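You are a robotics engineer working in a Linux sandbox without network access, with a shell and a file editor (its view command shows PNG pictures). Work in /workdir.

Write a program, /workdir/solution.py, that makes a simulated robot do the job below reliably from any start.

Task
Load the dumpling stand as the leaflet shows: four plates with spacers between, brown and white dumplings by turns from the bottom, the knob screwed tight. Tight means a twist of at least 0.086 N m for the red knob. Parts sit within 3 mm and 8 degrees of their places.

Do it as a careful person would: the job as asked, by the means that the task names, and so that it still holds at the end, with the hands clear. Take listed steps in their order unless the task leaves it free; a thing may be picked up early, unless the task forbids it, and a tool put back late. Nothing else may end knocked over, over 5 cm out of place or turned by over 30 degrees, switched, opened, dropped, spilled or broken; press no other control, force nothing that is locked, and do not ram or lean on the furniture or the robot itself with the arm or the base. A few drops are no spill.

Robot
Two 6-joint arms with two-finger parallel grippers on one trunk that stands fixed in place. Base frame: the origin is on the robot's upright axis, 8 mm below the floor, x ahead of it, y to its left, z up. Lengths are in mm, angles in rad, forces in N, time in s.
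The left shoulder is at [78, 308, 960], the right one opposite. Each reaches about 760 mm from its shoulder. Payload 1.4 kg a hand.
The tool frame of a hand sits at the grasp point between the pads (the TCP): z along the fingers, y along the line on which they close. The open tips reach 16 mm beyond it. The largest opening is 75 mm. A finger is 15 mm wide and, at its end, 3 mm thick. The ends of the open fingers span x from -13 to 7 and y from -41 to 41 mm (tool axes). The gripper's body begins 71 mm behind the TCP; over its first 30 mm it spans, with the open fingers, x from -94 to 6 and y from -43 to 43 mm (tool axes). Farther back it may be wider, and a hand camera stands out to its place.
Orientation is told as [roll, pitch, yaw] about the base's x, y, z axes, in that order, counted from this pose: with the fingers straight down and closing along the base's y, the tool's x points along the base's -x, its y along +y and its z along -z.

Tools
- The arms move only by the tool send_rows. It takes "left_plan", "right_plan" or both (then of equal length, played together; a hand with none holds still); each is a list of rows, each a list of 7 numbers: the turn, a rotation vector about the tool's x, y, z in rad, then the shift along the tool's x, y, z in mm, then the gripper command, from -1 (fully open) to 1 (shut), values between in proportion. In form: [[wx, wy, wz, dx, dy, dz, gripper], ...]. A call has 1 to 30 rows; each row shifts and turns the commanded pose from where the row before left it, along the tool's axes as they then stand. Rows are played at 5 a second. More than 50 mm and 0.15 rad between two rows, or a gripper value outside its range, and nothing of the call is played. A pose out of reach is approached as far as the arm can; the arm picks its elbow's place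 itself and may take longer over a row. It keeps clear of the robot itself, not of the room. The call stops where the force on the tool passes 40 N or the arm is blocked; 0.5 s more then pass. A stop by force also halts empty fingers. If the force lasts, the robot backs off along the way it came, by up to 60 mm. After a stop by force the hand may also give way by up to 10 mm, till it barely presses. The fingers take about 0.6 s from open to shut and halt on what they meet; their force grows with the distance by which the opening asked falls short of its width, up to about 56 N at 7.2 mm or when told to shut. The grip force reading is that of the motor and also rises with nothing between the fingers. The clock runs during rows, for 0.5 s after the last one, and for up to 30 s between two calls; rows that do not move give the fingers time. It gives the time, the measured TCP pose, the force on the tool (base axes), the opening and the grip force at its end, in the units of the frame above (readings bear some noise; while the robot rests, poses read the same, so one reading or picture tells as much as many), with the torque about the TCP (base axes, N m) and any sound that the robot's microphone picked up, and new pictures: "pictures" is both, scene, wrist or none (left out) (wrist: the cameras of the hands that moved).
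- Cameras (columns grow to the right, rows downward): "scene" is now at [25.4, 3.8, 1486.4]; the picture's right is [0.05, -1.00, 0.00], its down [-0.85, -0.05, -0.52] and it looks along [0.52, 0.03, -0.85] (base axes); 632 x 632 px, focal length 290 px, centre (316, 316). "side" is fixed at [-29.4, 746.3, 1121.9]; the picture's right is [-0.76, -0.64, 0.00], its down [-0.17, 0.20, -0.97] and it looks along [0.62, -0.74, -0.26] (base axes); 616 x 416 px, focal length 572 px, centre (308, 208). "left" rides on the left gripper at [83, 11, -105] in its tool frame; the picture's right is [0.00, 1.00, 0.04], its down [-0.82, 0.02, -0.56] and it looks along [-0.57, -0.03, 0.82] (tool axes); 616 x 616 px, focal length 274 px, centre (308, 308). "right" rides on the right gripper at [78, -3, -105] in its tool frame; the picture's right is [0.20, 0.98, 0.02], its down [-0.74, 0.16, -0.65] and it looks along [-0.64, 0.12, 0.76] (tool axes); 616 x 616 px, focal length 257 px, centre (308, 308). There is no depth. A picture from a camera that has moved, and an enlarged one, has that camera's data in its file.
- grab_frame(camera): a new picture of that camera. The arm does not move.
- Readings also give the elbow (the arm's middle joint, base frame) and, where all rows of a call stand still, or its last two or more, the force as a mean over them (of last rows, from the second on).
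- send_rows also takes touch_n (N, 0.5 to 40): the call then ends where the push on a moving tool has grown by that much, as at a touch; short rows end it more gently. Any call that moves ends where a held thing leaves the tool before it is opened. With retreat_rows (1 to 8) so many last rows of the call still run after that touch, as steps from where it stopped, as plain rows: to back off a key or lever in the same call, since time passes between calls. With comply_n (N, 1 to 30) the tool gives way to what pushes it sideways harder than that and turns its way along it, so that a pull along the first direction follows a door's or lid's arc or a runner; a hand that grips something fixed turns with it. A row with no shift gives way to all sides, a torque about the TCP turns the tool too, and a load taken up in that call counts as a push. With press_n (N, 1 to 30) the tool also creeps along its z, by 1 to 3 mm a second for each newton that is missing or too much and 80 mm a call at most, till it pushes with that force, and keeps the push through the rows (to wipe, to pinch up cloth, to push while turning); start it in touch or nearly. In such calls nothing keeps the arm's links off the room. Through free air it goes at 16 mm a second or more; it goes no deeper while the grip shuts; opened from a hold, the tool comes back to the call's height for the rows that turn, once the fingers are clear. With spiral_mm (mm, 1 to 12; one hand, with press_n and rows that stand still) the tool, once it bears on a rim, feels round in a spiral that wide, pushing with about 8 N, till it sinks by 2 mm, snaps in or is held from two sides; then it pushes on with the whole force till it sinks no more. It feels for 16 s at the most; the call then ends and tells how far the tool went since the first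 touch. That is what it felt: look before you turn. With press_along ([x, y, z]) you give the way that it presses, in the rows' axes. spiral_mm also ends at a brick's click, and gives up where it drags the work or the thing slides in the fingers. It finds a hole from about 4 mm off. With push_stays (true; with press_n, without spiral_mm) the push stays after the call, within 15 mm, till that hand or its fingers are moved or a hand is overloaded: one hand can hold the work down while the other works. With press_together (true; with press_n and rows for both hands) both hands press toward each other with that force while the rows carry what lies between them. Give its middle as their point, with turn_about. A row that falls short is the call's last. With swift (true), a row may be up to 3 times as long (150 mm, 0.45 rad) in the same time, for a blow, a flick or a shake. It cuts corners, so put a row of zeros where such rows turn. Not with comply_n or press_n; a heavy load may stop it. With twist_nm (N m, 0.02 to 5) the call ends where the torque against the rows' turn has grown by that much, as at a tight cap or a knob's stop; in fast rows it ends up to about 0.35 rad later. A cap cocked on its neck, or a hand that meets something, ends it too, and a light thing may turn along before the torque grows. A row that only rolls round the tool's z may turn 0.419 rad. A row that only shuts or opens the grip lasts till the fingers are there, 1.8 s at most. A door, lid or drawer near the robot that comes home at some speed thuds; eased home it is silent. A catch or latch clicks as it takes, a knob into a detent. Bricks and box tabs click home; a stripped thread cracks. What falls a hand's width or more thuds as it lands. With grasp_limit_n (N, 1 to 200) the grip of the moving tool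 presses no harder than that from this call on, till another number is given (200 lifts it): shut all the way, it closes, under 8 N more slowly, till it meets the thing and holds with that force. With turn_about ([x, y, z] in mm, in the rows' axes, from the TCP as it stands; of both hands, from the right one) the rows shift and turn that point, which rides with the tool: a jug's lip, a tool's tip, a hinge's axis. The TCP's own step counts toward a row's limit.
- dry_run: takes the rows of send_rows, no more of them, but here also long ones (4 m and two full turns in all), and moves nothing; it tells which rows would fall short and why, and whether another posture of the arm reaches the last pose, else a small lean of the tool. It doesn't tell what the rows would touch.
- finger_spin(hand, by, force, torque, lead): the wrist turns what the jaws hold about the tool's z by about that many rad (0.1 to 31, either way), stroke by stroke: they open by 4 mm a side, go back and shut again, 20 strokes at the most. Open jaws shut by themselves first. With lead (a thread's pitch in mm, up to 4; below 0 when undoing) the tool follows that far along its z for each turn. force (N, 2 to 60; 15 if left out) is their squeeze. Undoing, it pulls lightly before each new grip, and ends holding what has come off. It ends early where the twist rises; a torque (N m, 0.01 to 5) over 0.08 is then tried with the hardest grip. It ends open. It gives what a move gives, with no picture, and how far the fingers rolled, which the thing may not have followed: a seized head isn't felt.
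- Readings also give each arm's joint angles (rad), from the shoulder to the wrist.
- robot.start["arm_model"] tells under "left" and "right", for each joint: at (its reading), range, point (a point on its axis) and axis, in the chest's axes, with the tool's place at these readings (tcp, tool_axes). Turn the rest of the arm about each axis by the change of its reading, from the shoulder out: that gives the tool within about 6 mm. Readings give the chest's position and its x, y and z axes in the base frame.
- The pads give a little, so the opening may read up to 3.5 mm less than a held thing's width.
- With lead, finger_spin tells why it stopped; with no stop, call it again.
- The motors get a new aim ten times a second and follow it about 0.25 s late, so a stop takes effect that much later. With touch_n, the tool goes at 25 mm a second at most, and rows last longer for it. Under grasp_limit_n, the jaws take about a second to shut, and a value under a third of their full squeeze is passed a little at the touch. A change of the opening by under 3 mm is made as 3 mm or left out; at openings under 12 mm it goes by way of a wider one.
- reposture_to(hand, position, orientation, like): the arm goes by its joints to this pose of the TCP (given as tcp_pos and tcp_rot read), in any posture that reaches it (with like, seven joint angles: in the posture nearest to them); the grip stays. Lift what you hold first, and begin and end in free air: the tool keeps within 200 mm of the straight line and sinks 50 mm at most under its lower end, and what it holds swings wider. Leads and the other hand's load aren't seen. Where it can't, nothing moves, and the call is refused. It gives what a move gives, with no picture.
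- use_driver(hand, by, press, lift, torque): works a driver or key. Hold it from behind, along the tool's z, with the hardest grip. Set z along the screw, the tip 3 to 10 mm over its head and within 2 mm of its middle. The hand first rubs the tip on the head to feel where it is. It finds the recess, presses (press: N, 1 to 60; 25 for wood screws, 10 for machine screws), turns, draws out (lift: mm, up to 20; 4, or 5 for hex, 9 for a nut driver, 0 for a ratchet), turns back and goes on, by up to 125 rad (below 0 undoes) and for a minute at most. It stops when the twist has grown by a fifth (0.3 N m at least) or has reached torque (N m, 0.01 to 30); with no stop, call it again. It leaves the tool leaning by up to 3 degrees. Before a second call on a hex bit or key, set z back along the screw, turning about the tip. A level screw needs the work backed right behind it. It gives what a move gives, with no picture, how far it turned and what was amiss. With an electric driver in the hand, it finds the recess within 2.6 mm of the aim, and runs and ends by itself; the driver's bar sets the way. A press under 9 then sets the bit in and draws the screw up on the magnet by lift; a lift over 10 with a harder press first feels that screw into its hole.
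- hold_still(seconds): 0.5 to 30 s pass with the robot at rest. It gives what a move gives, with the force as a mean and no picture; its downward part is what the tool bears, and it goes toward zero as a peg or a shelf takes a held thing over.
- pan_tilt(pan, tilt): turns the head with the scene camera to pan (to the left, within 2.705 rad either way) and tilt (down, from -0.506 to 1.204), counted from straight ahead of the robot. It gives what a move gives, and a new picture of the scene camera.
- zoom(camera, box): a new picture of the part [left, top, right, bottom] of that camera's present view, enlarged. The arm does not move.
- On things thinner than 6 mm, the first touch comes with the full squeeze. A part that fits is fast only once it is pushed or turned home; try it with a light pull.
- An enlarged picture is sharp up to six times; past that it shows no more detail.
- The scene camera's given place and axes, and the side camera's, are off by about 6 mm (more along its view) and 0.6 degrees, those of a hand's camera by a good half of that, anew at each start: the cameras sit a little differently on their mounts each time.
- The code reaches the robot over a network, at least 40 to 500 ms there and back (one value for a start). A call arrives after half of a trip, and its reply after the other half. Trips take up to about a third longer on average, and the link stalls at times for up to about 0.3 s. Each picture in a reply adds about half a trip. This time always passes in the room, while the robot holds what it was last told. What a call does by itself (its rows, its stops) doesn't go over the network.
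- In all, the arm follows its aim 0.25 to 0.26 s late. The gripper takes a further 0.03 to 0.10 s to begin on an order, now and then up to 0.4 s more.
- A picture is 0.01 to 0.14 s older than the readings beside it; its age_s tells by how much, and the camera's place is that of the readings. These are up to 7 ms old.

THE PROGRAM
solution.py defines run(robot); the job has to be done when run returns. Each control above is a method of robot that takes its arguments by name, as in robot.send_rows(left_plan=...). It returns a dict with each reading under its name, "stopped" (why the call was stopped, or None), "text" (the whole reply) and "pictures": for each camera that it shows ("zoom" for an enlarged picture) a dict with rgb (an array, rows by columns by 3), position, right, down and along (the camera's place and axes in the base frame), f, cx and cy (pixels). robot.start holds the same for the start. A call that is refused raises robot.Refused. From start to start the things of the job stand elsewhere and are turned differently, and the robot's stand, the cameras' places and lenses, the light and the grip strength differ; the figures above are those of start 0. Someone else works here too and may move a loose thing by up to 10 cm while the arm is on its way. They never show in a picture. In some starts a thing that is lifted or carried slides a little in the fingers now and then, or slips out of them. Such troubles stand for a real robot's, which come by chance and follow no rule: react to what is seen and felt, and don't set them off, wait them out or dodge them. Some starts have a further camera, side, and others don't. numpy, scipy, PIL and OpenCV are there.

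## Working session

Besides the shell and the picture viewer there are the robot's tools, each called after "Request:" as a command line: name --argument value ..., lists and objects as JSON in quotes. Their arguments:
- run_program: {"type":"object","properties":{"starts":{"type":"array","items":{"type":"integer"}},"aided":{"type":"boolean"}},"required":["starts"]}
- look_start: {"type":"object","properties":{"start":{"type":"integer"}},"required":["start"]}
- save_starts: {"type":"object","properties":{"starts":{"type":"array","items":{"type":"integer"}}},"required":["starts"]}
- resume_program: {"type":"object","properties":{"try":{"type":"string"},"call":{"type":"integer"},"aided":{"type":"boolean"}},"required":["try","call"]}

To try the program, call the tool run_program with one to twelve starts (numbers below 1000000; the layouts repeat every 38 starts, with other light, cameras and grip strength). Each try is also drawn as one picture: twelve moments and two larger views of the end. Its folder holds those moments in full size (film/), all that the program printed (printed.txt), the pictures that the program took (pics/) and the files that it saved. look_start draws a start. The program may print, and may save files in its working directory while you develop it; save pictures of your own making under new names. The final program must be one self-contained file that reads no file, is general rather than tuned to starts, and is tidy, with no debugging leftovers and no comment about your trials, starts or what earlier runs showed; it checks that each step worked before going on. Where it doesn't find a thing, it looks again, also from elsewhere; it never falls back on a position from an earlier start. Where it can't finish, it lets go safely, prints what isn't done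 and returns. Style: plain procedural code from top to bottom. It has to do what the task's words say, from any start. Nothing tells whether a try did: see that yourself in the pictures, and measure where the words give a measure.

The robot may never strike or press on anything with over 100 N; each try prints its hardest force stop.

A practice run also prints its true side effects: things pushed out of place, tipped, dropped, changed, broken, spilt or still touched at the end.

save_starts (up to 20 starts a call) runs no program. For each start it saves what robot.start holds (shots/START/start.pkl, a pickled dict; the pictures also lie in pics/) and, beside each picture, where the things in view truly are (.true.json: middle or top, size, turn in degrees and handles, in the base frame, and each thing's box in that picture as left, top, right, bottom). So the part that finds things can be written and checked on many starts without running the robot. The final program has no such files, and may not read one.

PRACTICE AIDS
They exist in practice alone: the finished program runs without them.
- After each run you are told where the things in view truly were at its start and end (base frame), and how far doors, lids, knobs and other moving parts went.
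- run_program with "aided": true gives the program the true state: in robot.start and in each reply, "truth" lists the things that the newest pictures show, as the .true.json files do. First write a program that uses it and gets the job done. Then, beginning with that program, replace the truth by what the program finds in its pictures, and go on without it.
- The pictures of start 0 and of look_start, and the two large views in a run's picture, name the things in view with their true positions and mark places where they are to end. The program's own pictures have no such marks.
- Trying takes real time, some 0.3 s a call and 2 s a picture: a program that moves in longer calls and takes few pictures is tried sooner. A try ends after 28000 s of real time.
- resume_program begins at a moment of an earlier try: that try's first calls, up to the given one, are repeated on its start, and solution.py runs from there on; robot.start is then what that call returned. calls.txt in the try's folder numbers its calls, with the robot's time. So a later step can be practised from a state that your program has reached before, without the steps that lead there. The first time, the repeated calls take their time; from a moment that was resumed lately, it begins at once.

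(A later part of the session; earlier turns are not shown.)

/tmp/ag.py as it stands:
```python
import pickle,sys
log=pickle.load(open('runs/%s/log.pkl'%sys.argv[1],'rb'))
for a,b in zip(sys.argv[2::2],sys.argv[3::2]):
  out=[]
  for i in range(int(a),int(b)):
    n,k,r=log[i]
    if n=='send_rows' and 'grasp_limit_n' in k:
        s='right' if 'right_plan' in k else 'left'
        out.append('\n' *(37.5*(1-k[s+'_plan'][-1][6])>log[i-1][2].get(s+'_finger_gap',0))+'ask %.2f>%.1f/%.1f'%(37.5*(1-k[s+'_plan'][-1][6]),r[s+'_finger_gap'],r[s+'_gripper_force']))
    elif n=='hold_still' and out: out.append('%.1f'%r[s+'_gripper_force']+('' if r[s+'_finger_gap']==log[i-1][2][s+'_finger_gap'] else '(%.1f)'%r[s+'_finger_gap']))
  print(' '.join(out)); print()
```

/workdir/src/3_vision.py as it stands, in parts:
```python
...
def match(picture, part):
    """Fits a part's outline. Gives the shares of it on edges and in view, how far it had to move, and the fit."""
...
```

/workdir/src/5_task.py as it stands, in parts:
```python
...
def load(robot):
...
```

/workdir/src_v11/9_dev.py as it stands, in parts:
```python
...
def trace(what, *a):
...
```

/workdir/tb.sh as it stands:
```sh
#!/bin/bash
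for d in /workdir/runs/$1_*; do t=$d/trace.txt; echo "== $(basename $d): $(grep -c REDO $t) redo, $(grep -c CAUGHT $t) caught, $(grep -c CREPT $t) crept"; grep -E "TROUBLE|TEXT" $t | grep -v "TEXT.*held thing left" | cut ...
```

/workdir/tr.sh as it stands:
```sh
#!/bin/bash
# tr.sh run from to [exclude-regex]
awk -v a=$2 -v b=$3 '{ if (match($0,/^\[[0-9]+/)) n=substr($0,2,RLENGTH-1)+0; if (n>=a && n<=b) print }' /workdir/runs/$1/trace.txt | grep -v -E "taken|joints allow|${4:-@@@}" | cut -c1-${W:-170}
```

Request:
run_program --starts '[175,169,152,154,156,158,160,162,164,166,177,179]' --aided true

```text
start 175: the program ran to its end; ended at 2630 s after 1663 calls; force stops 0; side effects: none; picture: runs/066_start175/film.png
truly, at the start (base frame, mm): stand foot middle [524.0, -77.0, 846.0], turned -108.0 degrees; steamer plate middle [595.0, 115.0, 763.0], turned -117.0 degrees; brown dumpling middle [553.0, -413.0, 774.0], turned 178.0 degrees; brown dumpling middle [498.0, -404.0, 774.0], turned 60.0 degrees; brown dumpling middle [445.0, -407.0, 774.0], turned -17.0 degrees; black spacer middle [436.0, -1.0, 762.0], turned -119.0 degrees; steamer plate middle [598.0, 283.0, 763.0], turned 117.0 degrees; white dumpling middle [559.0, -299.0, 774.0], turned -86.0 degrees; white dumpling middle [498.0, -291.0, 774.0], turned 80.0 degrees; white dumpling middle [439.0, -296.0, 774.0], turned 45.0 degrees; black spacer middle [437.0, -67.0, 762.0], turned 67.0 degrees; steamer plate middle [440.0, 132.0, 763.0], turned 153.0 degrees; brown dumpling middle [567.0, -351.0, 774.0], turned -20.0 degrees; brown dumpling middle [493.0, -356.0, 774.0], turned 145.0 degrees; brown dumpling middle [426.0, -350.0, 774.0], turned 164.0 degrees;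 black spacer middle [431.0, -124.0, 762.0], turned -128.0 degrees
truly, at the end (base frame, mm): stand foot middle [533.0, -71.0, 846.0], turned -118.0 degrees; steamer plate middle [533.0, -71.0, 825.0], turned 103.0 degrees; brown dumpling middle [505.0, -44.0, 790.0], turned 170.0 degrees; brown dumpling middle [506.0, -46.0, 879.0], turned 59.0 degrees; brown dumpling middle [571.0, -60.0, 790.0], turned -123.0 degrees; black spacer middle [534.0, -71.0, 847.0], turned -163.0 degrees; steamer plate middle [533.0, -71.0, 870.0], turned -16.0 degrees; white dumpling middle [524.0, -109.0, 923.0], turned -56.0 degrees; white dumpling middle [523.0, -107.0, 834.0], turned 108.0 degrees; white dumpling middle [506.0, -42.0, 834.0], turned 34.0 degrees; black spacer middle [533.0, -70.0, 803.0], turned 89.0 degrees; steamer plate middle [533.0, -72.0, 780.0], turned -14.0 degrees; brown dumpling middle [521.0, -108.0, 879.0], turned -16.0 degrees; brown dumpling middle [569.0, -59.0, 879.0], turned 49.0 degrees; brown dumpling middle [524.0, -109.0, 790.0], turned -136.0 degrees; black spacer middle [533.0, -70.0, 892.0], turned -151.0 degrees

start 169: the program ran to its end; ended at 2540 s after 1765 calls; force stops 0; side effects: none; picture: runs/066_start169/film.png
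truly, at the start (base frame, mm): stand foot middle [445.0, -35.0, 851.0], turned -97.0 degrees; steamer plate middle [531.0, 143.0, 767.0], turned -17.0 degrees; brown dumpling middle [420.0, -389.0, 777.0], turned 137.0 degrees; brown dumpling middle [353.0, -378.0, 777.0], turned 32.0 degrees; brown dumpling middle [272.0, -356.0, 777.0], turned 129.0 degrees; black spacer middle [360.0, 76.0, 766.0], turned -171.0 degrees; steamer plate middle [569.0, 316.0, 767.0], turned 18.0 degrees; white dumpling middle [447.0, -234.0, 777.0], turned 12.0 degrees; white dumpling middle [389.0, -231.0, 777.0], turned -149.0 degrees; white dumpling middle [310.0, -231.0, 777.0], turned 145.0 degrees; black spacer middle [342.0, 0.0, 766.0], turned -32.0 degrees; steamer plate middle [384.0, 174.0, 767.0], turned 160.0 degrees; brown dumpling middle [451.0, -318.0, 777.0], turned -95.0 degrees; brown dumpling middle [352.0, -296.0, 777.0], turned -74.0 degrees; brown dumpling middle [301.0, -293.0, 777.0], turned 147.0 degrees; black spacer middle [340.0, -60.0, 766.0], turned 19.0 degrees
truly, at the end (base frame, mm): stand foot middle [444.0, -36.0, 851.0], turned -99.0 degrees; steamer plate middle [444.0, -35.0, 875.0], turned -122.0 degrees; brown dumpling middle [478.0, -17.0, 794.0], turned 4.0 degrees; brown dumpling middle [444.0, -76.0, 794.0], turned 164.0 degrees; brown dumpling middle [442.0, -75.0, 884.0], turned -80.0 degrees; black spacer middle [444.0, -36.0, 852.0], turned 175.0 degrees; steamer plate middle [443.0, -36.0, 830.0], turned -121.0 degrees; white dumpling middle [442.0, -75.0, 839.0], turned 96.0 degrees; white dumpling middle [409.0, -16.0, 839.0], turned -117.0 degrees; white dumpling middle [443.0, -76.0, 930.0], turned 137.0 degrees; black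 spacer middle [444.0, -35.0, 807.0], turned -34.0 degrees; steamer plate middle [443.0, -37.0, 920.0], turned -1.0 degrees; brown dumpling middle [410.0, -16.0, 794.0], turned -23.0 degrees; brown dumpling middle [410.0, -14.0, 884.0], turned -120.0 degrees; brown dumpling middle [479.0, -16.0, 884.0], turned -37.0 degrees; black spacer middle [444.0, -36.0, 898.0], turned -7.0 degrees

start 152: the program ran to its end; ended at 2394 s after 1693 calls; force stops 0; side effects: none; picture: runs/066_start152/film.png
truly, at the start (base frame, mm): stand foot middle [646.0, -34.0, 850.0], turned 178.0 degrees; steamer plate middle [676.0, 138.0, 767.0], turned -137.0 degrees; brown dumpling middle [570.0, -389.0, 777.0], turned -153.0 degrees; brown dumpling middle [514.0, -378.0, 777.0], turned 159.0 degrees; brown dumpling middle [438.0, -342.0, 777.0], turned 162.0 degrees; black spacer middle [520.0, 57.0, 766.0], turned 19.0 degrees; steamer plate middle [721.0, 285.0, 767.0], turned 97.0 degrees; white dumpling middle [597.0, -245.0, 777.0], turned -151.0 degrees; white dumpling middle [527.0, -228.0, 777.0], turned -138.0 degrees; white dumpling middle [478.0, -204.0, 777.0], turned -9.0 degrees; black spacer middle [495.0, 7.0, 766.0], turned -2.0 degrees; steamer plate middle [520.0, 166.0, 767.0], turned 74.0 degrees; brown dumpling middle [586.0, -299.0, 777.0], turned -153.0 degrees; brown dumpling middle [522.0, -306.0, 777.0], turned -134.0 degrees; brown dumpling middle [463.0, -268.0, 777.0], turned 32.0 degrees; black spacer middle [501.0, -55.0, 766.0], turned 27.0 degrees
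truly, at the end (base frame, mm): stand foot middle [626.0, -19.0, 850.0], turned 173.0 degrees; steamer plate middle [626.0, -20.0, 829.0], turned 108.0 degrees; brown dumpling middle [596.0, 7.0, 882.0], turned -116.0 degrees; brown dumpling middle [661.0, -7.0, 793.0], turned 73.0 degrees; brown dumpling middle [618.0, -57.0, 793.0], turned -144.0 degrees; black spacer middle [626.0, -19.0, 806.0], turned 9.0 degrees; steamer plate middle [626.0, -20.0, 918.0], turned -9.0 degrees; white dumpling middle [661.0, -4.0, 927.0], turned 96.0 degrees; white dumpling middle [619.0, -58.0, 927.0], turned -117.0 degrees; white dumpling middle [599.0, 6.0, 838.0], turned -21.0 degrees; black spacer middle [626.0, -19.0, 896.0], turned -11.0 degrees; steamer plate middle [626.0, -19.0, 873.0], turned -10.0 degrees; brown dumpling middle [662.0, -5.0, 882.0], turned 97.0 degrees; brown dumpling middle [619.0, -56.0, 882.0], turned -147.0 degrees; brown dumpling middle [597.0, 5.0, 793.0], turned 2.0 degrees; black spacer middle [626.0, -19.0, 851.0], turned 53.0 degrees

start 154: the program ran to its end; ended at 3620 s after 2249 calls; force stops 0; side effects: none; picture: runs/066_start154/film.png
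truly, at the start (base frame, mm): stand foot middle [441.0, -99.0, 836.0], turned -100.0 degrees; steamer plate middle [520.0, 76.0, 753.0], turned -120.0 degrees; brown dumpling middle [478.0, -453.0, 763.0], turned -51.0 degrees; brown dumpling middle [411.0, -462.0, 763.0], turned 123.0 degrees; brown dumpling middle [346.0, -452.0, 763.0], turned 135.0 degrees; black spacer middle [356.0, -38.0, 752.0], turned 4.0 degrees; steamer plate middle [520.0, 223.0, 753.0], turned -82.0 degrees; white dumpling middle [496.0, -305.0, 763.0], turned 73.0 degrees; white dumpling middle [418.0, -303.0, 763.0], turned -58.0 degrees; white dumpling middle [358.0, -300.0, 763.0], turned -122.0 degrees; black spacer middle [362.0, -99.0, 752.0], turned 55.0 degrees; steamer plate middle [366.0, 78.0, 753.0], turned -134.0 degrees; brown dumpling middle [501.0, -384.0, 763.0], turned 81.0 degrees; brown dumpling middle [425.0, -370.0, 763.0], turned -171.0 degrees; brown dumpling middle [365.0, -370.0, 763.0], turned -109.0 degrees; black spacer middle [368.0, -153.0, 752.0], turned 26.0 degrees
truly, at the end (base frame, mm): stand foot middle [452.0, -105.0, 836.0], turned -111.0 degrees; steamer plate middle [452.0, -105.0, 815.0], turned 98.0 degrees; brown dumpling middle [490.0, -97.0, 780.0], turned -166.0 degrees; brown dumpling middle [426.0, -76.0, 780.0], turned 137.0 degrees; brown dumpling middle [490.0, -99.0, 869.0], turned 47.0 degrees; black spacer middle [453.0, -105.0, 882.0], turned -18.0 degrees; steamer plate middle [452.0, -105.0, 860.0], turned 99.0 degrees; white dumpling middle [491.0, -99.0, 825.0], turned -92.0 degrees; white dumpling middle [428.0, -75.0, 825.0], turned -73.0 degrees; white dumpling middle [439.0, -141.0, 914.0], turned -124.0 degrees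; black spacer middle [453.0, -104.0, 793.0], turned 20.0 degrees; steamer plate middle [452.0, -105.0, 771.0], turned 101.0 degrees; brown dumpling middle [428.0, -75.0, 869.0], turned 65.0 degrees; brown dumpling middle [440.0, -143.0, 780.0], turned -102.0 degrees; brown dumpling middle [438.0, -141.0, 869.0], turned -31.0 degrees; black spacer middle [453.0, -104.0, 838.0], turned -11.0 degrees

start 156: the program ran to its end; ended at 1710 s after 943 calls; force stops 0; side effects: none; picture: runs/066_start156/film.png
truly, at the start (base frame, mm): stand foot middle [517.0, -38.0, 841.0], turned -88.0 degrees; steamer plate middle [588.0, 99.0, 760.0], turned -69.0 degrees; brown dumpling middle [487.0, -393.0, 770.0], turned -87.0 degrees; brown dumpling middle [423.0, -403.0, 770.0], turned -164.0 degrees; brown dumpling middle [369.0, -387.0, 770.0], turned -63.0 degrees; black spacer middle [412.0, 27.0, 759.0], turned 0.0 degrees; steamer plate middle [627.0, 254.0, 760.0], turned 6.0 degrees; white dumpling middle [498.0, -256.0, 770.0], turned 72.0 degrees; white dumpling middle [443.0, -242.0, 770.0], turned -16.0 degrees; white dumpling middle [364.0, -246.0, 770.0], turned -124.0 degrees; black spacer middle [408.0, -45.0, 759.0], turned -162.0 degrees; steamer plate middle [426.0, 148.0, 760.0], turned -53.0 degrees; brown dumpling middle [498.0, -339.0, 770.0], turned 143.0 degrees; brown dumpling middle [446.0, -326.0, 770.0], turned -45.0 degrees; brown dumpling middle [381.0, -322.0, 770.0], turned 32.0 degrees; black spacer middle [392.0, -99.0, 759.0], turned -22.0 degrees
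truly, at the end (base frame, mm): stand foot middle [517.0, -38.0, 841.0], turned -88.0 degrees; steamer plate middle [588.0, 99.0, 760.0], turned -69.0 degrees; brown dumpling middle [487.0, -393.0, 770.0], turned -87.0 degrees; brown dumpling middle [550.0, -20.0, 786.0], turned 99.0 degrees; brown dumpling middle [369.0, -387.0, 770.0], turned -63.0 degrees; black spacer middle [517.0, -37.0, 799.0], turned 3.0 degrees; steamer plate middle [516.0, -37.0, 821.0], turned -120.0 degrees; white dumpling middle [498.0, -256.0, 770.0], turned 72.0 degrees; white dumpling middle [549.0, -18.0, 830.0], turned -133.0 degrees; white dumpling middle [364.0, -246.0, 770.0], turned -125.0 degrees; black spacer middle [408.0, -45.0, 759.0], turned -162.0 degrees; steamer plate middle [426.0, 148.0, 760.0], turned -53.0 degrees; brown dumpling middle [498.0, -339.0, 770.0], turned 143.0 degrees; brown dumpling middle [484.0, -19.0, 786.0], turned -28.0 degrees; brown dumpling middle [516.0, -76.0, 786.0], turned 115.0 degrees; black spacer middle [392.0, -99.0, 759.0], turned -22.0 degrees
Stopped, as the fingers did not get hold of the dumpling. Not done: white dumpling, black spacer, steel plate, brown dumpling, brown dumpling, brown dumpling, black spacer, steel plate, white dumpling, white dumpling, white dumpling, red knob.

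start 158: the program ran to its end; ended at 1522 s after 1098 calls; force stops 0; side effects: none; picture: runs/066_start158/film.png
truly, at the start (base frame, mm): stand foot middle [427.0, -101.0, 841.0], turned -111.0 degrees; steamer plate middle [484.0, 67.0, 761.0], turned 81.0 degrees; brown dumpling middle [455.0, -468.0, 771.0], turned -15.0 degrees; brown dumpling middle [396.0, -485.0, 771.0], turned -121.0 degrees; brown dumpling middle [341.0, -468.0, 771.0], turned 132.0 degrees; black spacer middle [334.0, -44.0, 760.0], turned 153.0 degrees; steamer plate middle [491.0, 214.0, 761.0], turned -113.0 degrees; white dumpling middle [479.0, -351.0, 771.0], turned 120.0 degrees; white dumpling middle [400.0, -344.0, 771.0], turned 132.0 degrees; white dumpling middle [332.0, -330.0, 771.0], turned 24.0 degrees; black spacer middle [332.0, -114.0, 760.0], turned -42.0 degrees; steamer plate middle [334.0, 74.0, 761.0], turned 41.0 degrees; brown dumpling middle [460.0, -417.0, 771.0], turned 155.0 degrees; brown dumpling middle [411.0, -406.0, 771.0], turned -12.0 degrees; brown dumpling middle [330.0, -409.0, 771.0], turned 171.0 degrees; black spacer middle [336.0, -161.0, 760.0], turned -7.0 degrees
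truly, at the end (base frame, mm): stand foot middle [427.0, -101.0, 841.0], turned -111.0 degrees; steamer plate middle [427.0, -101.0, 821.0], turned 1.0 degrees; brown dumpling middle [454.0, -468.0, 771.0], turned -15.0 degrees; brown dumpling middle [394.0, -82.0, 787.0], turned -89.0 degrees; brown dumpling middle [427.0, -138.0, 787.0], turned -145.0 degrees; black spacer middle [427.0, -101.0, 843.0], turned 150.0 degrees; steamer plate middle [427.0, -101.0, 778.0], turned 120.0 degrees; white dumpling middle [428.0, -138.0, 830.0], turned 138.0 degrees; white dumpling middle [459.0, -82.0, 830.0], turned 25.0 degrees; white dumpling middle [332.0, -330.0, 771.0], turned 24.0 degrees; black spacer middle [427.0, -100.0, 800.0], turned -47.0 degrees; steamer plate middle [427.0, -101.0, 865.0], turned -119.0 degrees; brown dumpling middle [459.0, -80.0, 872.0], turned 51.0 degrees; brown dumpling middle [459.0, -83.0, 787.0], turned -116.0 degrees; brown dumpling middle [330.0, -409.0, 771.0], turned 171.0 degrees; black spacer middle [336.0, -161.0, 760.0], turned -7.0 degrees
Stopped, as the fingers did not get hold of the dumpling. Not done: brown dumpling, brown dumpling, black spacer, steel plate, white dumpling, white dumpling, white dumpling, red knob.

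start 160: the program ran to its end; ended at 906 s after 564 calls; force stops 0; side effects: none; picture: runs/066_start160/film.png
truly, at the start (base frame, mm): stand foot middle [533.0, 107.0, 837.0], turned -74.0 degrees; steamer plate middle [581.0, 285.0, 753.0], turned 60.0 degrees; brown dumpling middle [621.0, -251.0, 764.0], turned 122.0 degrees; brown dumpling middle [557.0, -235.0, 764.0], turned -126.0 degrees; brown dumpling middle [498.0, -233.0, 764.0], turned 122.0 degrees; black spacer middle [456.0, 146.0, 752.0], turned 19.0 degrees; steamer plate middle [559.0, 435.0, 753.0], turned 51.0 degrees; white dumpling middle [622.0, -98.0, 764.0], turned 36.0 degrees; white dumpling middle [549.0, -113.0, 764.0], turned 83.0 degrees; white dumpling middle [492.0, -104.0, 764.0], turned -102.0 degrees; black spacer middle [446.0, 107.0, 752.0], turned -59.0 degrees; steamer plate middle [434.0, 261.0, 753.0], turned -134.0 degrees; brown dumpling middle [626.0, -167.0, 764.0], turned 54.0 degrees; brown dumpling middle [541.0, -180.0, 764.0], turned 112.0 degrees; brown dumpling middle [492.0, -168.0, 764.0], turned -64.0 degrees; black spacer middle [458.0, 37.0, 752.0], turned -3.0 degrees
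truly, at the end (base frame, mm): stand foot middle [542.0, 104.0, 837.0], turned -75.0 degrees; steamer plate middle [581.0, 285.0, 753.0], turned 60.0 degrees; brown dumpling middle [621.0, -251.0, 764.0], turned 122.0 degrees; brown dumpling middle [556.0, -235.0, 764.0], turned -126.0 degrees; brown dumpling middle [574.0, 128.0, 780.0], turned 5.0 degrees; black spacer middle [456.0, 146.0, 752.0], turned 19.0 degrees; steamer plate middle [559.0, 435.0, 753.0], turned 51.0 degrees; white dumpling middle [622.0, -98.0, 764.0], turned 36.0 degrees; white dumpling middle [549.0, -113.0, 764.0], turned 83.0 degrees; white dumpling middle [492.0, -104.0, 764.0], turned -102.0 degrees; black spacer middle [446.0, 107.0, 752.0], turned -59.0 degrees; steamer plate middle [434.0, 261.0, 753.0], turned -134.0 degrees; brown dumpling middle [626.0, -166.0, 764.0], turned 55.0 degrees; brown dumpling middle [541.0, -179.0, 764.0], turned 113.0 degrees; brown dumpling middle [492.0, -167.0, 764.0], turned -64.0 degrees; black spacer middle [458.0, 37.0, 752.0], turned -3.0 degrees
Stopped, as the fingers did not get hold of the dumpling. Not done: brown dumpling, brown dumpling, black spacer, steel plate, white dumpling, white dumpling, white dumpling, black spacer, steel plate, brown dumpling, brown dumpling, brown dumpling, black spacer, steel plate, white dumpling, white dumpling, white dumpling, red knob.

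start 162: the program ran to its end; ended at 3617 s after 2490 calls; force stops 0; side effects: none; picture: runs/066_start162/film.png
truly, at the start (base frame, mm): stand foot middle [463.0, 113.0, 828.0], turned -82.0 degrees; steamer plate middle [508.0, 281.0, 749.0], turned -116.0 degrees; brown dumpling middle [502.0, -232.0, 759.0], turned -37.0 degrees; brown dumpling middle [449.0, -227.0, 759.0], turned -53.0 degrees; brown dumpling middle [376.0, -225.0, 759.0], turned 170.0 degrees; black spacer middle [365.0, 178.0, 748.0], turned 167.0 degrees; steamer plate middle [528.0, 443.0, 749.0], turned -177.0 degrees; white dumpling middle [508.0, -105.0, 759.0], turned -157.0 degrees; white dumpling middle [449.0, -90.0, 759.0], turned -89.0 degrees; white dumpling middle [367.0, -101.0, 759.0], turned 172.0 degrees; black spacer middle [376.0, 103.0, 748.0], turned 166.0 degrees; steamer plate middle [356.0, 295.0, 749.0], turned 101.0 degrees; brown dumpling middle [490.0, -151.0, 759.0], turned 1.0 degrees; brown dumpling middle [433.0, -164.0, 759.0], turned -84.0 degrees; brown dumpling middle [376.0, -149.0, 759.0], turned -2.0 degrees; black spacer middle [385.0, 55.0, 748.0], turned 75.0 degrees
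truly, at the end (base frame, mm): stand foot middle [468.0, 133.0, 828.0], turned -100.0 degrees; steamer plate middle [468.0, 134.0, 851.0], turned 113.0 degrees; brown dumpling middle [502.0, 147.0, 775.0], turned -126.0 degrees; brown dumpling middle [466.0, 97.0, 775.0], turned -22.0 degrees; brown dumpling middle [439.0, 156.0, 860.0], turned 124.0 degrees; black spacer middle [469.0, 134.0, 830.0], turned 132.0 degrees; steamer plate middle [468.0, 133.0, 808.0], turned -3.0 degrees; white dumpling middle [501.0, 150.0, 902.0], turned 77.0 degrees; white dumpling middle [466.0, 97.0, 817.0], turned -47.0 degrees; white dumpling middle [437.0, 153.0, 902.0], turned 158.0 degrees; black spacer middle [468.0, 134.0, 787.0], turned 172.0 degrees; steamer plate middle [468.0, 133.0, 893.0], turned -2.0 degrees; brown dumpling middle [439.0, 153.0, 775.0], turned -98.0 degrees; brown dumpling middle [503.0, 149.0, 860.0], turned 144.0 degrees; brown dumpling middle [462.0, 97.0, 860.0], turned -19.0 degrees; black spacer middle [468.0, 134.0, 872.0], turned 28.0 degrees

start 164: the program ran to its end; ended at 3907 s after 2786 calls; force stops 0; side effects: none; picture: runs/066_start164/film.png
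truly, at the start (base frame, mm): stand foot middle [546.0, 43.0, 835.0], turned 175.0 degrees; steamer plate middle [571.0, 224.0, 754.0], turned 161.0 degrees; brown dumpling middle [395.0, -255.0, 765.0], turned -55.0 degrees; brown dumpling middle [403.0, -208.0, 765.0], turned -59.0 degrees; brown dumpling middle [408.0, -145.0, 765.0], turned 119.0 degrees; black spacer middle [416.0, 124.0, 754.0], turned 135.0 degrees; steamer plate middle [592.0, 397.0, 754.0], turned -89.0 degrees; white dumpling middle [518.0, -270.0, 765.0], turned 48.0 degrees; white dumpling middle [534.0, -197.0, 765.0], turned 35.0 degrees; white dumpling middle [527.0, -147.0, 765.0], turned -7.0 degrees; black spacer middle [414.0, 48.0, 754.0], turned 34.0 degrees; steamer plate middle [420.0, 241.0, 754.0], turned -97.0 degrees; brown dumpling middle [463.0, -262.0, 765.0], turned 173.0 degrees; brown dumpling middle [453.0, -201.0, 765.0], turned -122.0 degrees; brown dumpling middle [462.0, -125.0, 765.0], turned -94.0 degrees; black spacer middle [421.0, -8.0, 754.0], turned -110.0 degrees
truly, at the end (base frame, mm): stand foot middle [544.0, 49.0, 835.0], turned 162.0 degrees; steamer plate middle [544.0, 50.0, 814.0], turned -11.0 degrees; brown dumpling middle [535.0, 11.0, 866.0], turned -33.0 degrees; brown dumpling middle [537.0, 12.0, 780.0], turned -43.0 degrees; brown dumpling middle [580.0, 58.0, 866.0], turned -22.0 degrees; black spacer middle [544.0, 50.0, 793.0], turned 115.0 degrees; steamer plate middle [544.0, 49.0, 858.0], turned 108.0 degrees; white dumpling middle [537.0, 10.0, 910.0], turned 133.0 degrees; white dumpling middle [578.0, 59.0, 910.0], turned -18.0 degrees; white dumpling middle [515.0, 71.0, 910.0], turned -47.0 degrees; black spacer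 middle [545.0, 49.0, 879.0], turned 24.0 degrees; steamer plate middle [544.0, 49.0, 771.0], turned 110.0 degrees; brown dumpling middle [516.0, 73.0, 780.0], turned 156.0 degrees; brown dumpling middle [579.0, 63.0, 780.0], turned 82.0 degrees; brown dumpling middle [516.0, 71.0, 867.0], turned -148.0 degrees; black spacer middle [545.0, 50.0, 836.0], turned -124.0 degrees
Stopped, as no further white dumpling is to be seen. Not done: white dumpling.

start 166: the program ran to its end; ended at 2500 s after 1551 calls; force stops 0; side effects: none; picture: runs/066_start166/film.png
truly, at the start (base frame, mm): stand foot middle [467.0, -103.0, 848.0], turned -76.0 degrees; steamer plate middle [496.0, 87.0, 765.0], turned -49.0 degrees; brown dumpling middle [520.0, -423.0, 775.0], turned 160.0 degrees; brown dumpling middle [434.0, -423.0, 775.0], turned -23.0 degrees; brown dumpling middle [365.0, -431.0, 775.0], turned -25.0 degrees; black spacer middle [351.0, -33.0, 764.0], turned -3.0 degrees; steamer plate middle [494.0, 252.0, 765.0], turned -142.0 degrees; white dumpling middle [513.0, -303.0, 775.0], turned -123.0 degrees; white dumpling middle [425.0, -301.0, 775.0], turned -120.0 degrees; white dumpling middle [358.0, -309.0, 775.0], turned 62.0 degrees; black spacer middle [344.0, -77.0, 764.0], turned 134.0 degrees; steamer plate middle [346.0, 96.0, 765.0], turned -79.0 degrees; brown dumpling middle [507.0, -353.0, 775.0], turned 27.0 degrees; brown dumpling middle [432.0, -357.0, 775.0], turned -23.0 degrees; brown dumpling middle [369.0, -362.0, 775.0], turned -34.0 degrees; black spacer middle [346.0, -145.0, 764.0], turned 5.0 degrees
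truly, at the end (base frame, mm): stand foot middle [466.0, -103.0, 848.0], turned -76.0 degrees; steamer plate middle [467.0, -103.0, 872.0], turned -132.0 degrees; brown dumpling middle [503.0, -91.0, 881.0], turned 50.0 degrees; brown dumpling middle [502.0, -89.0, 791.0], turned -121.0 degrees; brown dumpling middle [461.0, -142.0, 791.0], turned 68.0 degrees; black spacer middle [467.0, -102.0, 804.0], turned -39.0 degrees; steamer plate middle [466.0, -103.0, 782.0], turned 112.0 degrees; white dumpling middle [503.0, -89.0, 926.0], turned 126.0 degrees; white dumpling middle [461.0, -142.0, 926.0], turned -78.0 degrees; white dumpling middle [459.0, -142.0, 836.0], turned 151.0 degrees; black spacer middle [467.0, -102.0, 849.0], turned 134.0 degrees; steamer plate middle [467.0, -103.0, 917.0], turned -128.0 degrees; brown dumpling middle [458.0, -141.0, 881.0], turned 30.0 degrees; brown dumpling middle [437.0, -79.0, 791.0], turned -33.0 degrees; brown dumpling middle [438.0, -77.0, 881.0], turned 12.0 degrees; black spacer middle [467.0, -103.0, 894.0], turned -127.0 degrees

start 177: the program ran to its end; ended at 2265 s after 1576 calls; force stops 0; side effects: none; picture: runs/066_start177/film.png
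truly, at the start (base frame, mm): stand foot middle [478.0, -217.0, 848.0], turned 70.0 degrees; steamer plate middle [507.0, -14.0, 764.0], turned -71.0 degrees; brown dumpling middle [376.0, -558.0, 775.0], turned -75.0 degrees; brown dumpling middle [300.0, -530.0, 775.0], turned 47.0 degrees; brown dumpling middle [248.0, -515.0, 775.0], turned 74.0 degrees; black spacer middle [321.0, -113.0, 763.0], turned -152.0 degrees; steamer plate middle [540.0, 143.0, 764.0], turned 95.0 degrees; white dumpling middle [415.0, -419.0, 775.0], turned -38.0 degrees; white dumpling middle [348.0, -404.0, 775.0], turned 116.0 degrees; white dumpling middle [264.0, -389.0, 775.0], turned -72.0 degrees; black spacer middle [323.0, -153.0, 763.0], turned -161.0 degrees; steamer plate middle [357.0, 2.0, 764.0], turned -70.0 degrees; brown dumpling middle [379.0, -499.0, 775.0], turned -131.0 degrees; brown dumpling middle [317.0, -479.0, 775.0], turned 141.0 degrees; brown dumpling middle [245.0, -466.0, 775.0], turned 110.0 degrees; black spacer middle [294.0, -229.0, 763.0], turned -44.0 degrees
truly, at the end (base frame, mm): stand foot middle [472.0, -207.0, 848.0], turned 49.0 degrees; steamer plate middle [472.0, -208.0, 917.0], turned 83.0 degrees; brown dumpling middle [510.0, -214.0, 791.0], turned -179.0 degrees; brown dumpling middle [510.0, -213.0, 881.0], turned -26.0 degrees; brown dumpling middle [459.0, -170.0, 881.0], turned -168.0 degrees; black spacer middle [472.0, -207.0, 894.0], turned 123.0 degrees; steamer plate middle [471.0, -208.0, 827.0], turned -41.0 degrees; white dumpling middle [460.0, -171.0, 836.0], turned -98.0 degrees; white dumpling middle [510.0, -211.0, 926.0], turned 20.0 degrees; white dumpling middle [456.0, -172.0, 926.0], turned 3.0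 degrees; black spacer middle [472.0, -207.0, 849.0], turned 122.0 degrees; steamer plate middle [471.0, -208.0, 872.0], turned -159.0 degrees; brown dumpling middle [458.0, -172.0, 791.0], turned -168.0 degrees; brown dumpling middle [447.0, -239.0, 791.0], turned -118.0 degrees; brown dumpling middle [446.0, -238.0, 881.0], turned 43.0 degrees; black spacer middle [472.0, -207.0, 804.0], turned -54.0 degrees

start 179: the program ran to its end; ended at 2926 s after 2172 calls; force stops 0; side effects: none; picture: runs/066_start179/film.png
truly, at the start (base frame, mm): stand foot middle [444.0, 73.0, 839.0], turned -90.0 degrees; steamer plate middle [468.0, 264.0, 754.0], turned -115.0 degrees; brown dumpling middle [409.0, -110.0, 764.0], turned 29.0 degrees; brown dumpling middle [471.0, -96.0, 764.0], turned 152.0 degrees; brown dumpling middle [546.0, -97.0, 764.0], turned -154.0 degrees; black spacer middle [353.0, 113.0, 753.0], turned 165.0 degrees; steamer plate middle [425.0, 413.0, 754.0], turned -48.0 degrees; white dumpling middle [431.0, -236.0, 764.0], turned -40.0 degrees; white dumpling middle [515.0, -219.0, 764.0], turned 70.0 degrees; white dumpling middle [579.0, -209.0, 764.0], turned 66.0 degrees; black spacer middle [370.0, 41.0, 753.0], turned 28.0 degrees; steamer plate middle [324.0, 206.0, 754.0], turned -162.0 degrees; brown dumpling middle [426.0, -166.0, 764.0], turned 5.0 degrees; brown dumpling middle [496.0, -151.0, 764.0], turned 60.0 degrees; brown dumpling middle [554.0, -149.0, 764.0], turned -172.0 degrees; black spacer middle [389.0, -19.0, 753.0], turned -153.0 degrees
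truly, at the end (base frame, mm): stand foot middle [458.0, 80.0, 839.0], turned -104.0 degrees; steamer plate middle [458.0, 79.0, 817.0], turned 118.0 degrees; brown dumpling middle [458.0, 40.0, 781.0], turned 47.0 degrees; brown dumpling middle [424.0, 99.0, 781.0], turned 141.0 degrees; brown dumpling middle [456.0, 40.0, 872.0], turned -142.0 degrees; black spacer middle [458.0, 80.0, 840.0], turned 153.0 degrees; steamer plate middle [458.0, 79.0, 772.0], turned 120.0 degrees; white dumpling middle [493.0, 99.0, 827.0], turned -154.0 degrees; white dumpling middle [425.0, 100.0, 827.0], turned 71.0 degrees; white dumpling middle [491.0, 99.0, 918.0], turned -42.0 degrees; black spacer middle [458.0, 80.0, 794.0], turned 1.0 degrees; steamer plate middle [458.0, 80.0, 863.0], turned 117.0 degrees; brown dumpling middle [492.0, 98.0, 872.0], turned -118.0 degrees; brown dumpling middle [492.0, 99.0, 781.0], turned -68.0 degrees; brown dumpling middle [425.0, 101.0, 872.0], turned 106.0 degrees; black spacer middle [458.0, 80.0, 885.0], turned 171.0 degrees
```

```bash
cd /workdir; grep -c "did not get hold" runs/066_*/trace.txt | tr '\n' ' '; grep -m2 TROUBLE runs/066_start160/trace.txt;  grep -m2 TROUBLE runs/066_start156/trace.txt; c=$(grep -m1 "did not get hold" runs/066_start160/trace.txt | sed 's/^\[\([0-9]*\).*/\1/'); python3 /tmp/ag.py 066_start160 $((c-48)) $c | cut -c1-150; c=$(grep -m1 "did not get hold" runs/066_start156/trace.txt | sed 's/^\[\([0-9]*\).*/\1/'); python3 /tmp/ag.py 066_start156 $((c-48)) $c | cut -c1-150 | head -8
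cat > /tmp/qz.py <<'E'
import pickle,sys,numpy as np
for d in sys.argv[1:]:
    log=pickle.load(open('runs/%s/log.pkl'%d,'rb')); O=set(); C=set(); gap={}
    for n,k,r in log:
        if n=='send_rows' and k.get('grasp_limit_n')==200 and 'right_plan' in k:
            a=37.5*(1-k['right_plan'][-1][6])
            if 35<a<42 and abs(a-gap)<8: (O if a>gap else C).add((round(a,2),r['right_finger_gap']))
        gap=r.get('right_finger_gap',gap)
    print(d,'open',' '.join('%.2f>%.1f'%x for x in sorted(O))); print('close',' '.join('%.2f>%.1f'%x for x in sorted(C)))
E
python3 /tmp/qz.py 065_start137 066_start175 066_start152
```

```text
runs/066_start152/trace.txt:0 runs/066_start154/trace.txt:10 runs/066_start156/trace.txt:8 runs/066_start158/trace.txt:8 runs/066_start160/trace.txt:8 runs/066_start162/trace.txt:10 runs/066_start164/trace.txt:12 runs/066_start166/trace.txt:2 runs/066_start169/trace.txt:4 runs/066_start175/trace.txt:1 runs/066_start177/trace.txt:3 runs/066_start179/trace.txt:7 [195 323s] NOTE TROUBLE the fingers did not get hold of the dumpling 
[246 403s] NOTE TROUBLE the fingers did not get hold of the dumpling 
[571 1011s] NOTE TROUBLE the fingers did not get hold of the dumpling 
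[624 1108s] NOTE TROUBLE the fingers did not get hold of the dumpling 
ask 39.32>38.9/0.1 ask 36.74>35.9/0.1 
ask 39.32>38.9/0.0 ask 36.74>35.9/0.0 
ask 39.32>38.9/0.0 ask 36.74>35.9/0.0 
ask 39.32>38.9/0.0 ask 36.74>35.9/0.0 
ask 39.32>38.9/0.1 ask 36.74>35.9/0.0 
ask 39.32>38.9/0.1 ask 36.74>35.9/0.1 
ask 39.32>38.9/0.0 ask 36.74>35.9/0.1 
ask 39.32>38.9/0.0 ask 36.74>35.9/0.0 
ask 39.32>38.9/0.2 ask 36.74>35.9/0.0 
ask 39.32>38.9/0.1 ask 36.74>35.9/0.1 
ask 39.32>38.9/0.1 ask 36.74>35.9/0.0 
ask 39.32>38.9/0.0 ask 36.74>35.9/0.1 
ask 39.32>38.9/0.0 ask 36.74>35.9/0.0 
ask 39.32>38.9/0.1


ask 40.00>40.0/0.0 ask 38.49>38.0/0.1 ask 35.84>34.9/0.1 
ask 38.49>38.0/0.0 ask 35.84>34.9/0.0 
ask 38.49>38.0/0.1 ask 35.84>34.9/0.2 
ask 38.49>38.0/0.0 ask 35.84>34.9/0.0 
ask 38.49>38.0/0.0 ask 35.84>34.9/0.0 
ask 38.49>38.0/0.0 ask 35.84>34.9/0.1 
ask 38.49>38.0/0.0 ask 35.84>34.9/0.1 
065_start137 open 35.44>35.0 35.46>35.8 35.74>36.0 36.70>37.0 36.76>36.5 36.83>37.0 36.97>37.2 36.97>37.5 37.09>37.5 37.21>37.2 37.29>37.2 37.32>37.2 37.40>37.2 37.45>37.5 37.67>37.2 37.68>38.0 37.74>37.2 37.89>38.2 37.92>38.2 37.93>37.8 37.94>37.8 38.00>38.0 38.05>38.0 38.11>38.0 38.16>38.2 38.17>38.0 38.18>38.0 38.27>38.2 38.37>38.0 38.40>38.0 38.54>38.8 38.62>39.0 38.69>39.0 38.70>39.0
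close 35.04>34.2 35.34>34.5 35.64>34.8 35.84>35.0 36.04>35.2 36.64>35.8 36.84>36.0 37.34>36.5 37.64>36.8 39.22>39.0 39.23>39.0 39.24>39.0 39.26>39.0 39.27>39.0 39.29>39.0
066_start175 open 38.15>38.1 38.35>38.1 38.35>38.3 38.37>38.1 38.43>38.1 38.45>38.1 38.48>38.1 38.60>38.1 38.60>39.2 38.65>38.3 38.70>39.2 38.77>39.2 38.88>39.2
close 35.94>35.2 36.14>35.2 36.54>35.6 36.74>35.9 36.74>36.1 37.04>36.1 37.04>36.3
066_start152 open 37.58>37.4 37.60>37.2 37.75>37.4 37.80>38.2 38.37>38.2 38.52>38.2 38.58>38.0 38.75>39.2 38.77>39.2 38.85>39.2 38.90>39.2 38.95>39.2
close 35.04>34.2 35.24>34.4 35.84>35.2 36.04>35.2 36.24>35.6 36.84>36.0 37.04>36.0 37.04>36.2
```

```bash
cd /workdir && sed -e 's/06\[25\]/066/' /tmp/sq.py > /tmp/sq2.py; python3 /tmp/sq2.py; ./tb.sh 066 | grep -v "did not get hold" | cut -c1-130; cat > /tmp/fo.py <<'E'
import re,glob,numpy as np
R=[]
for f in sorted(glob.glob('runs/06[256]_*/trace.txt')):
    F=None
    for l in open(f):
        m=re.match(r'\[(\d+) \d+s\] NOTE squeeze (\S+) \[(?:np.float64\()?([-\d.e]+)',l)
        if m: F=float(m[3]); tilt=None
        if F is not None and 'TROUBLE' in l:
            if 'get hold' not in l: print(f[5:17],round(F,2),l.strip()[:100])
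            F=None
        m=re.match(r'\[(\d+) \d+s\] NOTE placed True ([\d.]+) (\S+) (\S+)',l)
        if m and F is not None: R.append((F,float(m[2]),float(m[4]))); F=None
R=np.array(R)
for lo,hi in ((0,.7),(.7,.76),(.76,.85),(.85,1),(1,1.2),(1.2,3)):
    k=(R[:,0]>=lo)&(R[:,0]<hi); print(lo,hi,k.sum(),R[k,1].mean().round(2),(R[k,1]>1.4).mean().round(2))
E
python3 /tmp/fo.py
```

```text
126
final F [0.71 0.75 0.81 0.9  1.02 1.3 ] slipped 1
squeezes [ 0 34 37 18 14  4 10  5  1  2  1]
with contact 3
first gap [-0.595  -0.14    0.2975] F [0.36 0.52 0.62 0.75 1.05]
0 0.2: 0.0-1.3 0/3  1.3-1.8 0/0  1.8-2.3 0/2  2.3-2.8 0/0  2.8-5.0 0/1  
0.2 0.35: 0.0-1.3 0/0  1.3-1.8 0/0  1.8-2.3 0/9  2.3-2.8 0/0  2.8-5.0 0/0  
0.35 0.5: 0.0-1.3 0/0  1.3-1.8 0/0  1.8-2.3 0/48  2.3-2.8 0/1  2.8-5.0 0/1  
0.5 0.6: 0.0-1.3 0/0  1.3-1.8 0/0  1.8-2.3 0/39  2.3-2.8 0/6  2.8-5.0 0/31  
0.6 0.7: 0.0-1.3 0/0  1.3-1.8 0/0  1.8-2.3 0/7  2.3-2.8 0/1  2.8-5.0 0/75  
0.7 0.9: 0.0-1.3 2/2  1.3-1.8 0/0  1.8-2.3 0/1  2.3-2.8 0/1  2.8-5.0 0/17  
== 066_start152: 0 redo, 0 caught, 0 crept
[284 418s] NOTE TROUBLE something has been moved 
== 066_start154: 0 redo, 0 caught, 0 crept
[1147 1841s] NOTE TROUBLE the dumpling has slipped out 
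== 066_start156: 0 redo, 0 caught, 0 crept
== 066_start158: 0 redo, 0 caught, 0 crept
== 066_start160: 0 redo, 0 caught, 0 crept
== 066_start162: 1 redo, 0 caught, 0 crept
== 066_start164: 0 redo, 1 caught, 0 crept
== 066_start166: 0 redo, 0 caught, 0 crept
== 066_start169: 0 redo, 0 caught, 0 crept
== 066_start175: 2 redo, 2 caught, 0 crept
== 066_start177: 0 redo, 0 caught, 0 crept
== 066_start179: 1 redo, 0 caught, 0 crept
062_start122 1.09 [1163 1508s] NOTE TROUBLE the held dumpling or the stand is not where it should be
062_start136 1.1 [932 1183s] NOTE TROUBLE the held dumpling or the stand is not where it should be
065_start115 0.88 [1594 2193s] NOTE TROUBLE the held dumpling or the stand is not where it should be
066_start154 0.78 [1147 1841s] NOTE TROUBLE the dumpling has slipped out
066_start164 0.82 [2411 3336s] NOTE TROUBLE the held dumpling or the stand is not where it should be
066_start164 0.99 [2610 3599s] NOTE TROUBLE the held dumpling or the stand is not where it should be
0 0.7 0 nan nan
0.7 0.76 15 0.54 0.0
0.76 0.85 39 0.57 0.05
0.85 1 165 0.62 0.05
1 1.2 153 0.64 0.03
1.2 3 54 0.61 0.04/tmp/fo.py:15: RuntimeWarning: Mean of empty slice.
  k=(R[:,0]>=lo)&(R[:,0]<hi); print(lo,hi,k.sum(),R[k,1].mean().round(2),(R[k,1]>1.4).mean().round(2))
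numpy/_core/_methods.py:144: RuntimeWarning: invalid value encountered in scalar divide
  ret = ret.dtype.type(ret / rcount)
```

```bash
cd /workdir && python3 /tmp/ag.py 066_start154 1125 1148 | tail -4; W=150 ./tr.sh 066_start154 1128 1148 "settle|TRUTH (bl|stea|stan)" | head -20; grep -E "TROUBLE|STEP|NOTE top|placed" runs/066_start164/trace.txt | awk '{n=substr($1,2)+0} n>2000' | grep -v "STEP 20 [0-9]" | cut -c1-120
```

```text
ask 39.13>39.0/0.1 ask 36.84>36.0/0.0 0.0 0.1 0.0 0.0 ask 33.84>33.1/0.7 1.3 0.8 0.9 0.3 0.7 1.0 0.5 0.1 0.0 0.1 0.0 0.0

[1133 1822s] NOTE touch 2.50 -5.67
[1141 1833s] NOTE squeeze -0.40 [np.float64(0.775)]
[1142 1835s]   drive right 6 [ 1 -1 -1  1 -1  1] [ 2.9  7.5 -1.8 -7.1 -1.9  1.1] F [-0.2, -0.4, -1.3] gap 33.00
[1147 1841s] NOTE touch -0.50 -5.66
[1147 1841s] NOTE TROUBLE the dumpling has slipped out 
[1147 1841s] STEP 11 dumpling brown []
[2147 3000s] STEP 20 []
[2151 3005s] NOTE top wh14 True 1.91
[2151 3005s] NOTE top wh15 True 1.71
[2151 3005s] NOTE top wh12 True 0.15
[2151 3005s] STEP 19 dumpling white []
[2202 3070s] NOTE TROUBLE the fingers did not get hold of the dumpling 
[2202 3070s] STEP 19 dumpling white []
[2336 3244s] NOTE TROUBLE the fingers did not get hold of the dumpling 
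[2336 3244s] STEP 19 dumpling white []
[2411 3336s] NOTE TROUBLE the held dumpling or the stand is not where it should be 
[2411 3336s] STEP 19 dumpling white []
[2436 3373s] NOTE TROUBLE the held dumpling or the stand is not where it should be 
[2436 3373s] STEP 19 dumpling white []
[2489 3438s] NOTE TROUBLE the held dumpling or the stand is not where it should be 
[2489 3438s] STEP 19 dumpling white []
[2610 3599s] NOTE TROUBLE the held dumpling or the stand is not where it should be 
[2610 3599s] STEP 19 dumpling white [('wh15', 1.4)]
[2754 3822s] NOTE TROUBLE the fingers did not get hold of the dumpling 
[2754 3822s] STEP 19 dumpling white [('wh14', 2.0)]
[2784 3905s] NOTE TROUBLE no further white dumpling is to be seen 
```

```bash
cd /workdir && W=170 ./tr.sh 066_start164 2385 2440 "settle|drive|survey<|TRUTH (bl|stea|stan|br)" | head -50; python3 -c "
from PIL import Image
fs=['runs/066_start164/o%04d.jpg'%i for i in (2406,2407,2410,2411)]
ims=[Image.open(f).convert('RGB').resize((560,560)) for f in fs]
W=Image.new('RGB',(1120,1120))
for i,m in enumerate(ims): W.paste(m,((i%2)*560,(i//2)*560))
W.save('/tmp/a.png')
"
```

```text
[2391 3324s] NOTE squeeze -1.34 [np.float64(0.825)]
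[2392 3326s] TRUTH white dumpling (579.0, 59.0, 935.0, 0, -131.0)
[2392 3326s] NOTE touch -1.34 14.65
[2393 3326s] seek pl2 [0.37 0.4  0.48 0.75 0.82 0.77 0.55 0.4  0.37]
[2394 3326s] look right pick<fetch s=0.934 7 
[2394 3326s] NOTE hold 8.33 [14.93  0.  ] tilt 55.59
[2395 3326s] look right sight<lower_into_well s=0.934 6 
[2396 3326s] look left sight<lower_into_well s=0.934 9 wh14*:0.92/1(-0.7 0.7 0.4|0.6 0.0)
[2397 3329s] TRUTH white dumpling (578.0, 59.0, 913.0, 0, -131.0)
[2398 3329s] look right sight<lower_into_well s=0.934 9 pl2:0.64/11(-0.2 -0.7 -1.3|0.1 0.1)
[2399 3329s] look left sight<lower_into_well s=0.934 9 wh14*:1.00/0(0.1 -0.0 0.2|0.3 -0.0)
[2400 3331s] TRUTH white dumpling (579.0, 61.0, 911.0, 1, -132.0)
[2401 3332s] TRUTH white dumpling (580.0, 61.0, 911.0, 1, -132.0)
[2402 3333s] TRUTH white dumpling (578.0, 61.0, 910.0, 0, -131.0)
[2403 3334s] TRUTH white dumpling (580.0, 63.0, 912.0, 1, -131.0)
[2404 3335s] TRUTH white dumpling (579.0, 62.0, 911.0, 1, -131.0)
[2406 3336s] look right sight<lower_into_well s=0.934 9 pl1:0.81/11(0.5 0.7 0.2|0.0 -0.1)
[2407 3336s] look left sight<lower_into_well s=0.934 8 
[2408 3336s] look left sight<lower_into_well s=0.934 8 
[2409 3336s] look right sight<lower_into_well s=0.934 9 
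[2410 3336s] look right sight<lower_into_well s=0.934 9 
[2411 3336s] look left sight<lower_into_well s=0.934 8 
[2411 3336s] NOTE TROUBLE the held dumpling or the stand is not where it should be 
[2411 3336s] STEP 19 dumpling white []
[2413 3340s] TRUTH white dumpling (579.0, 62.0, 911.0, 0, -131.0)
[2413 3340s] NOTE touch -1.34 39.47
[2414 3342s] TRUTH white dumpling (579.0, 62.0, 953.0, 0, -131.0)
[2416 3354s] TRUTH white dumpling (246.0, -477.0, 1020.0, 40, -179.0)
[2421 3354s] NOTE hold 5.16 [14.94  1.72] tilt 55.84
[2423 3367s] TRUTH white dumpling (578.0, 61.0, 940.0, 2, -131.0)
[2424 3367s] look right sight<lower_into_well s=0.934 4 
[2425 3367s] look left sight<lower_into_well s=0.934 9 wh14*:0.93/0(-0.1 0.2 0.3|1.9 -0.7)
[2426 3370s] TRUTH white dumpling (582.0, 61.0, 914.0, 3, -131.0)
[2427 3370s] look right sight<lower_into_well s=0.934 7 
[2428 3370s] look left sight<lower_into_well s=0.934 9 wh14*:0.89/0(-0.3 -0.2 -0.0|0.6 -0.0)
[2429 3372s] TRUTH white dumpling (581.0, 61.0, 910.0, 2, -130.0)
[2431 3373s] look right sight<lower_into_well s=0.934 7 pl2:0.68/9(-0.1 -0.1 0.7|0.0 0.0)
[2432 3373s] look left sight<lower_into_well s=0.934 8 
[2433 3373s] look left sight<lower_into_well s=0.934 8 
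[2434 3373s] look right sight<lower_into_well s=0.934 7 
[2435 3373s] look right sight<lower_into_well s=0.934 7 
[2436 3373s] look left sight<lower_into_well s=0.934 8 pl2:0.90/13(-0.6 0.4 -0.3|0.2 1.4)
[2436 3373s] NOTE TROUBLE the held dumpling or the stand is not where it should be 
[2436 3373s] STEP 19 dumpling white []
[2439 3378s] NOTE touch -1.34 63.67
[2440 3380s] TRUTH white dumpling (581.0, 61.0, 956.0, 2, -130.0)
```

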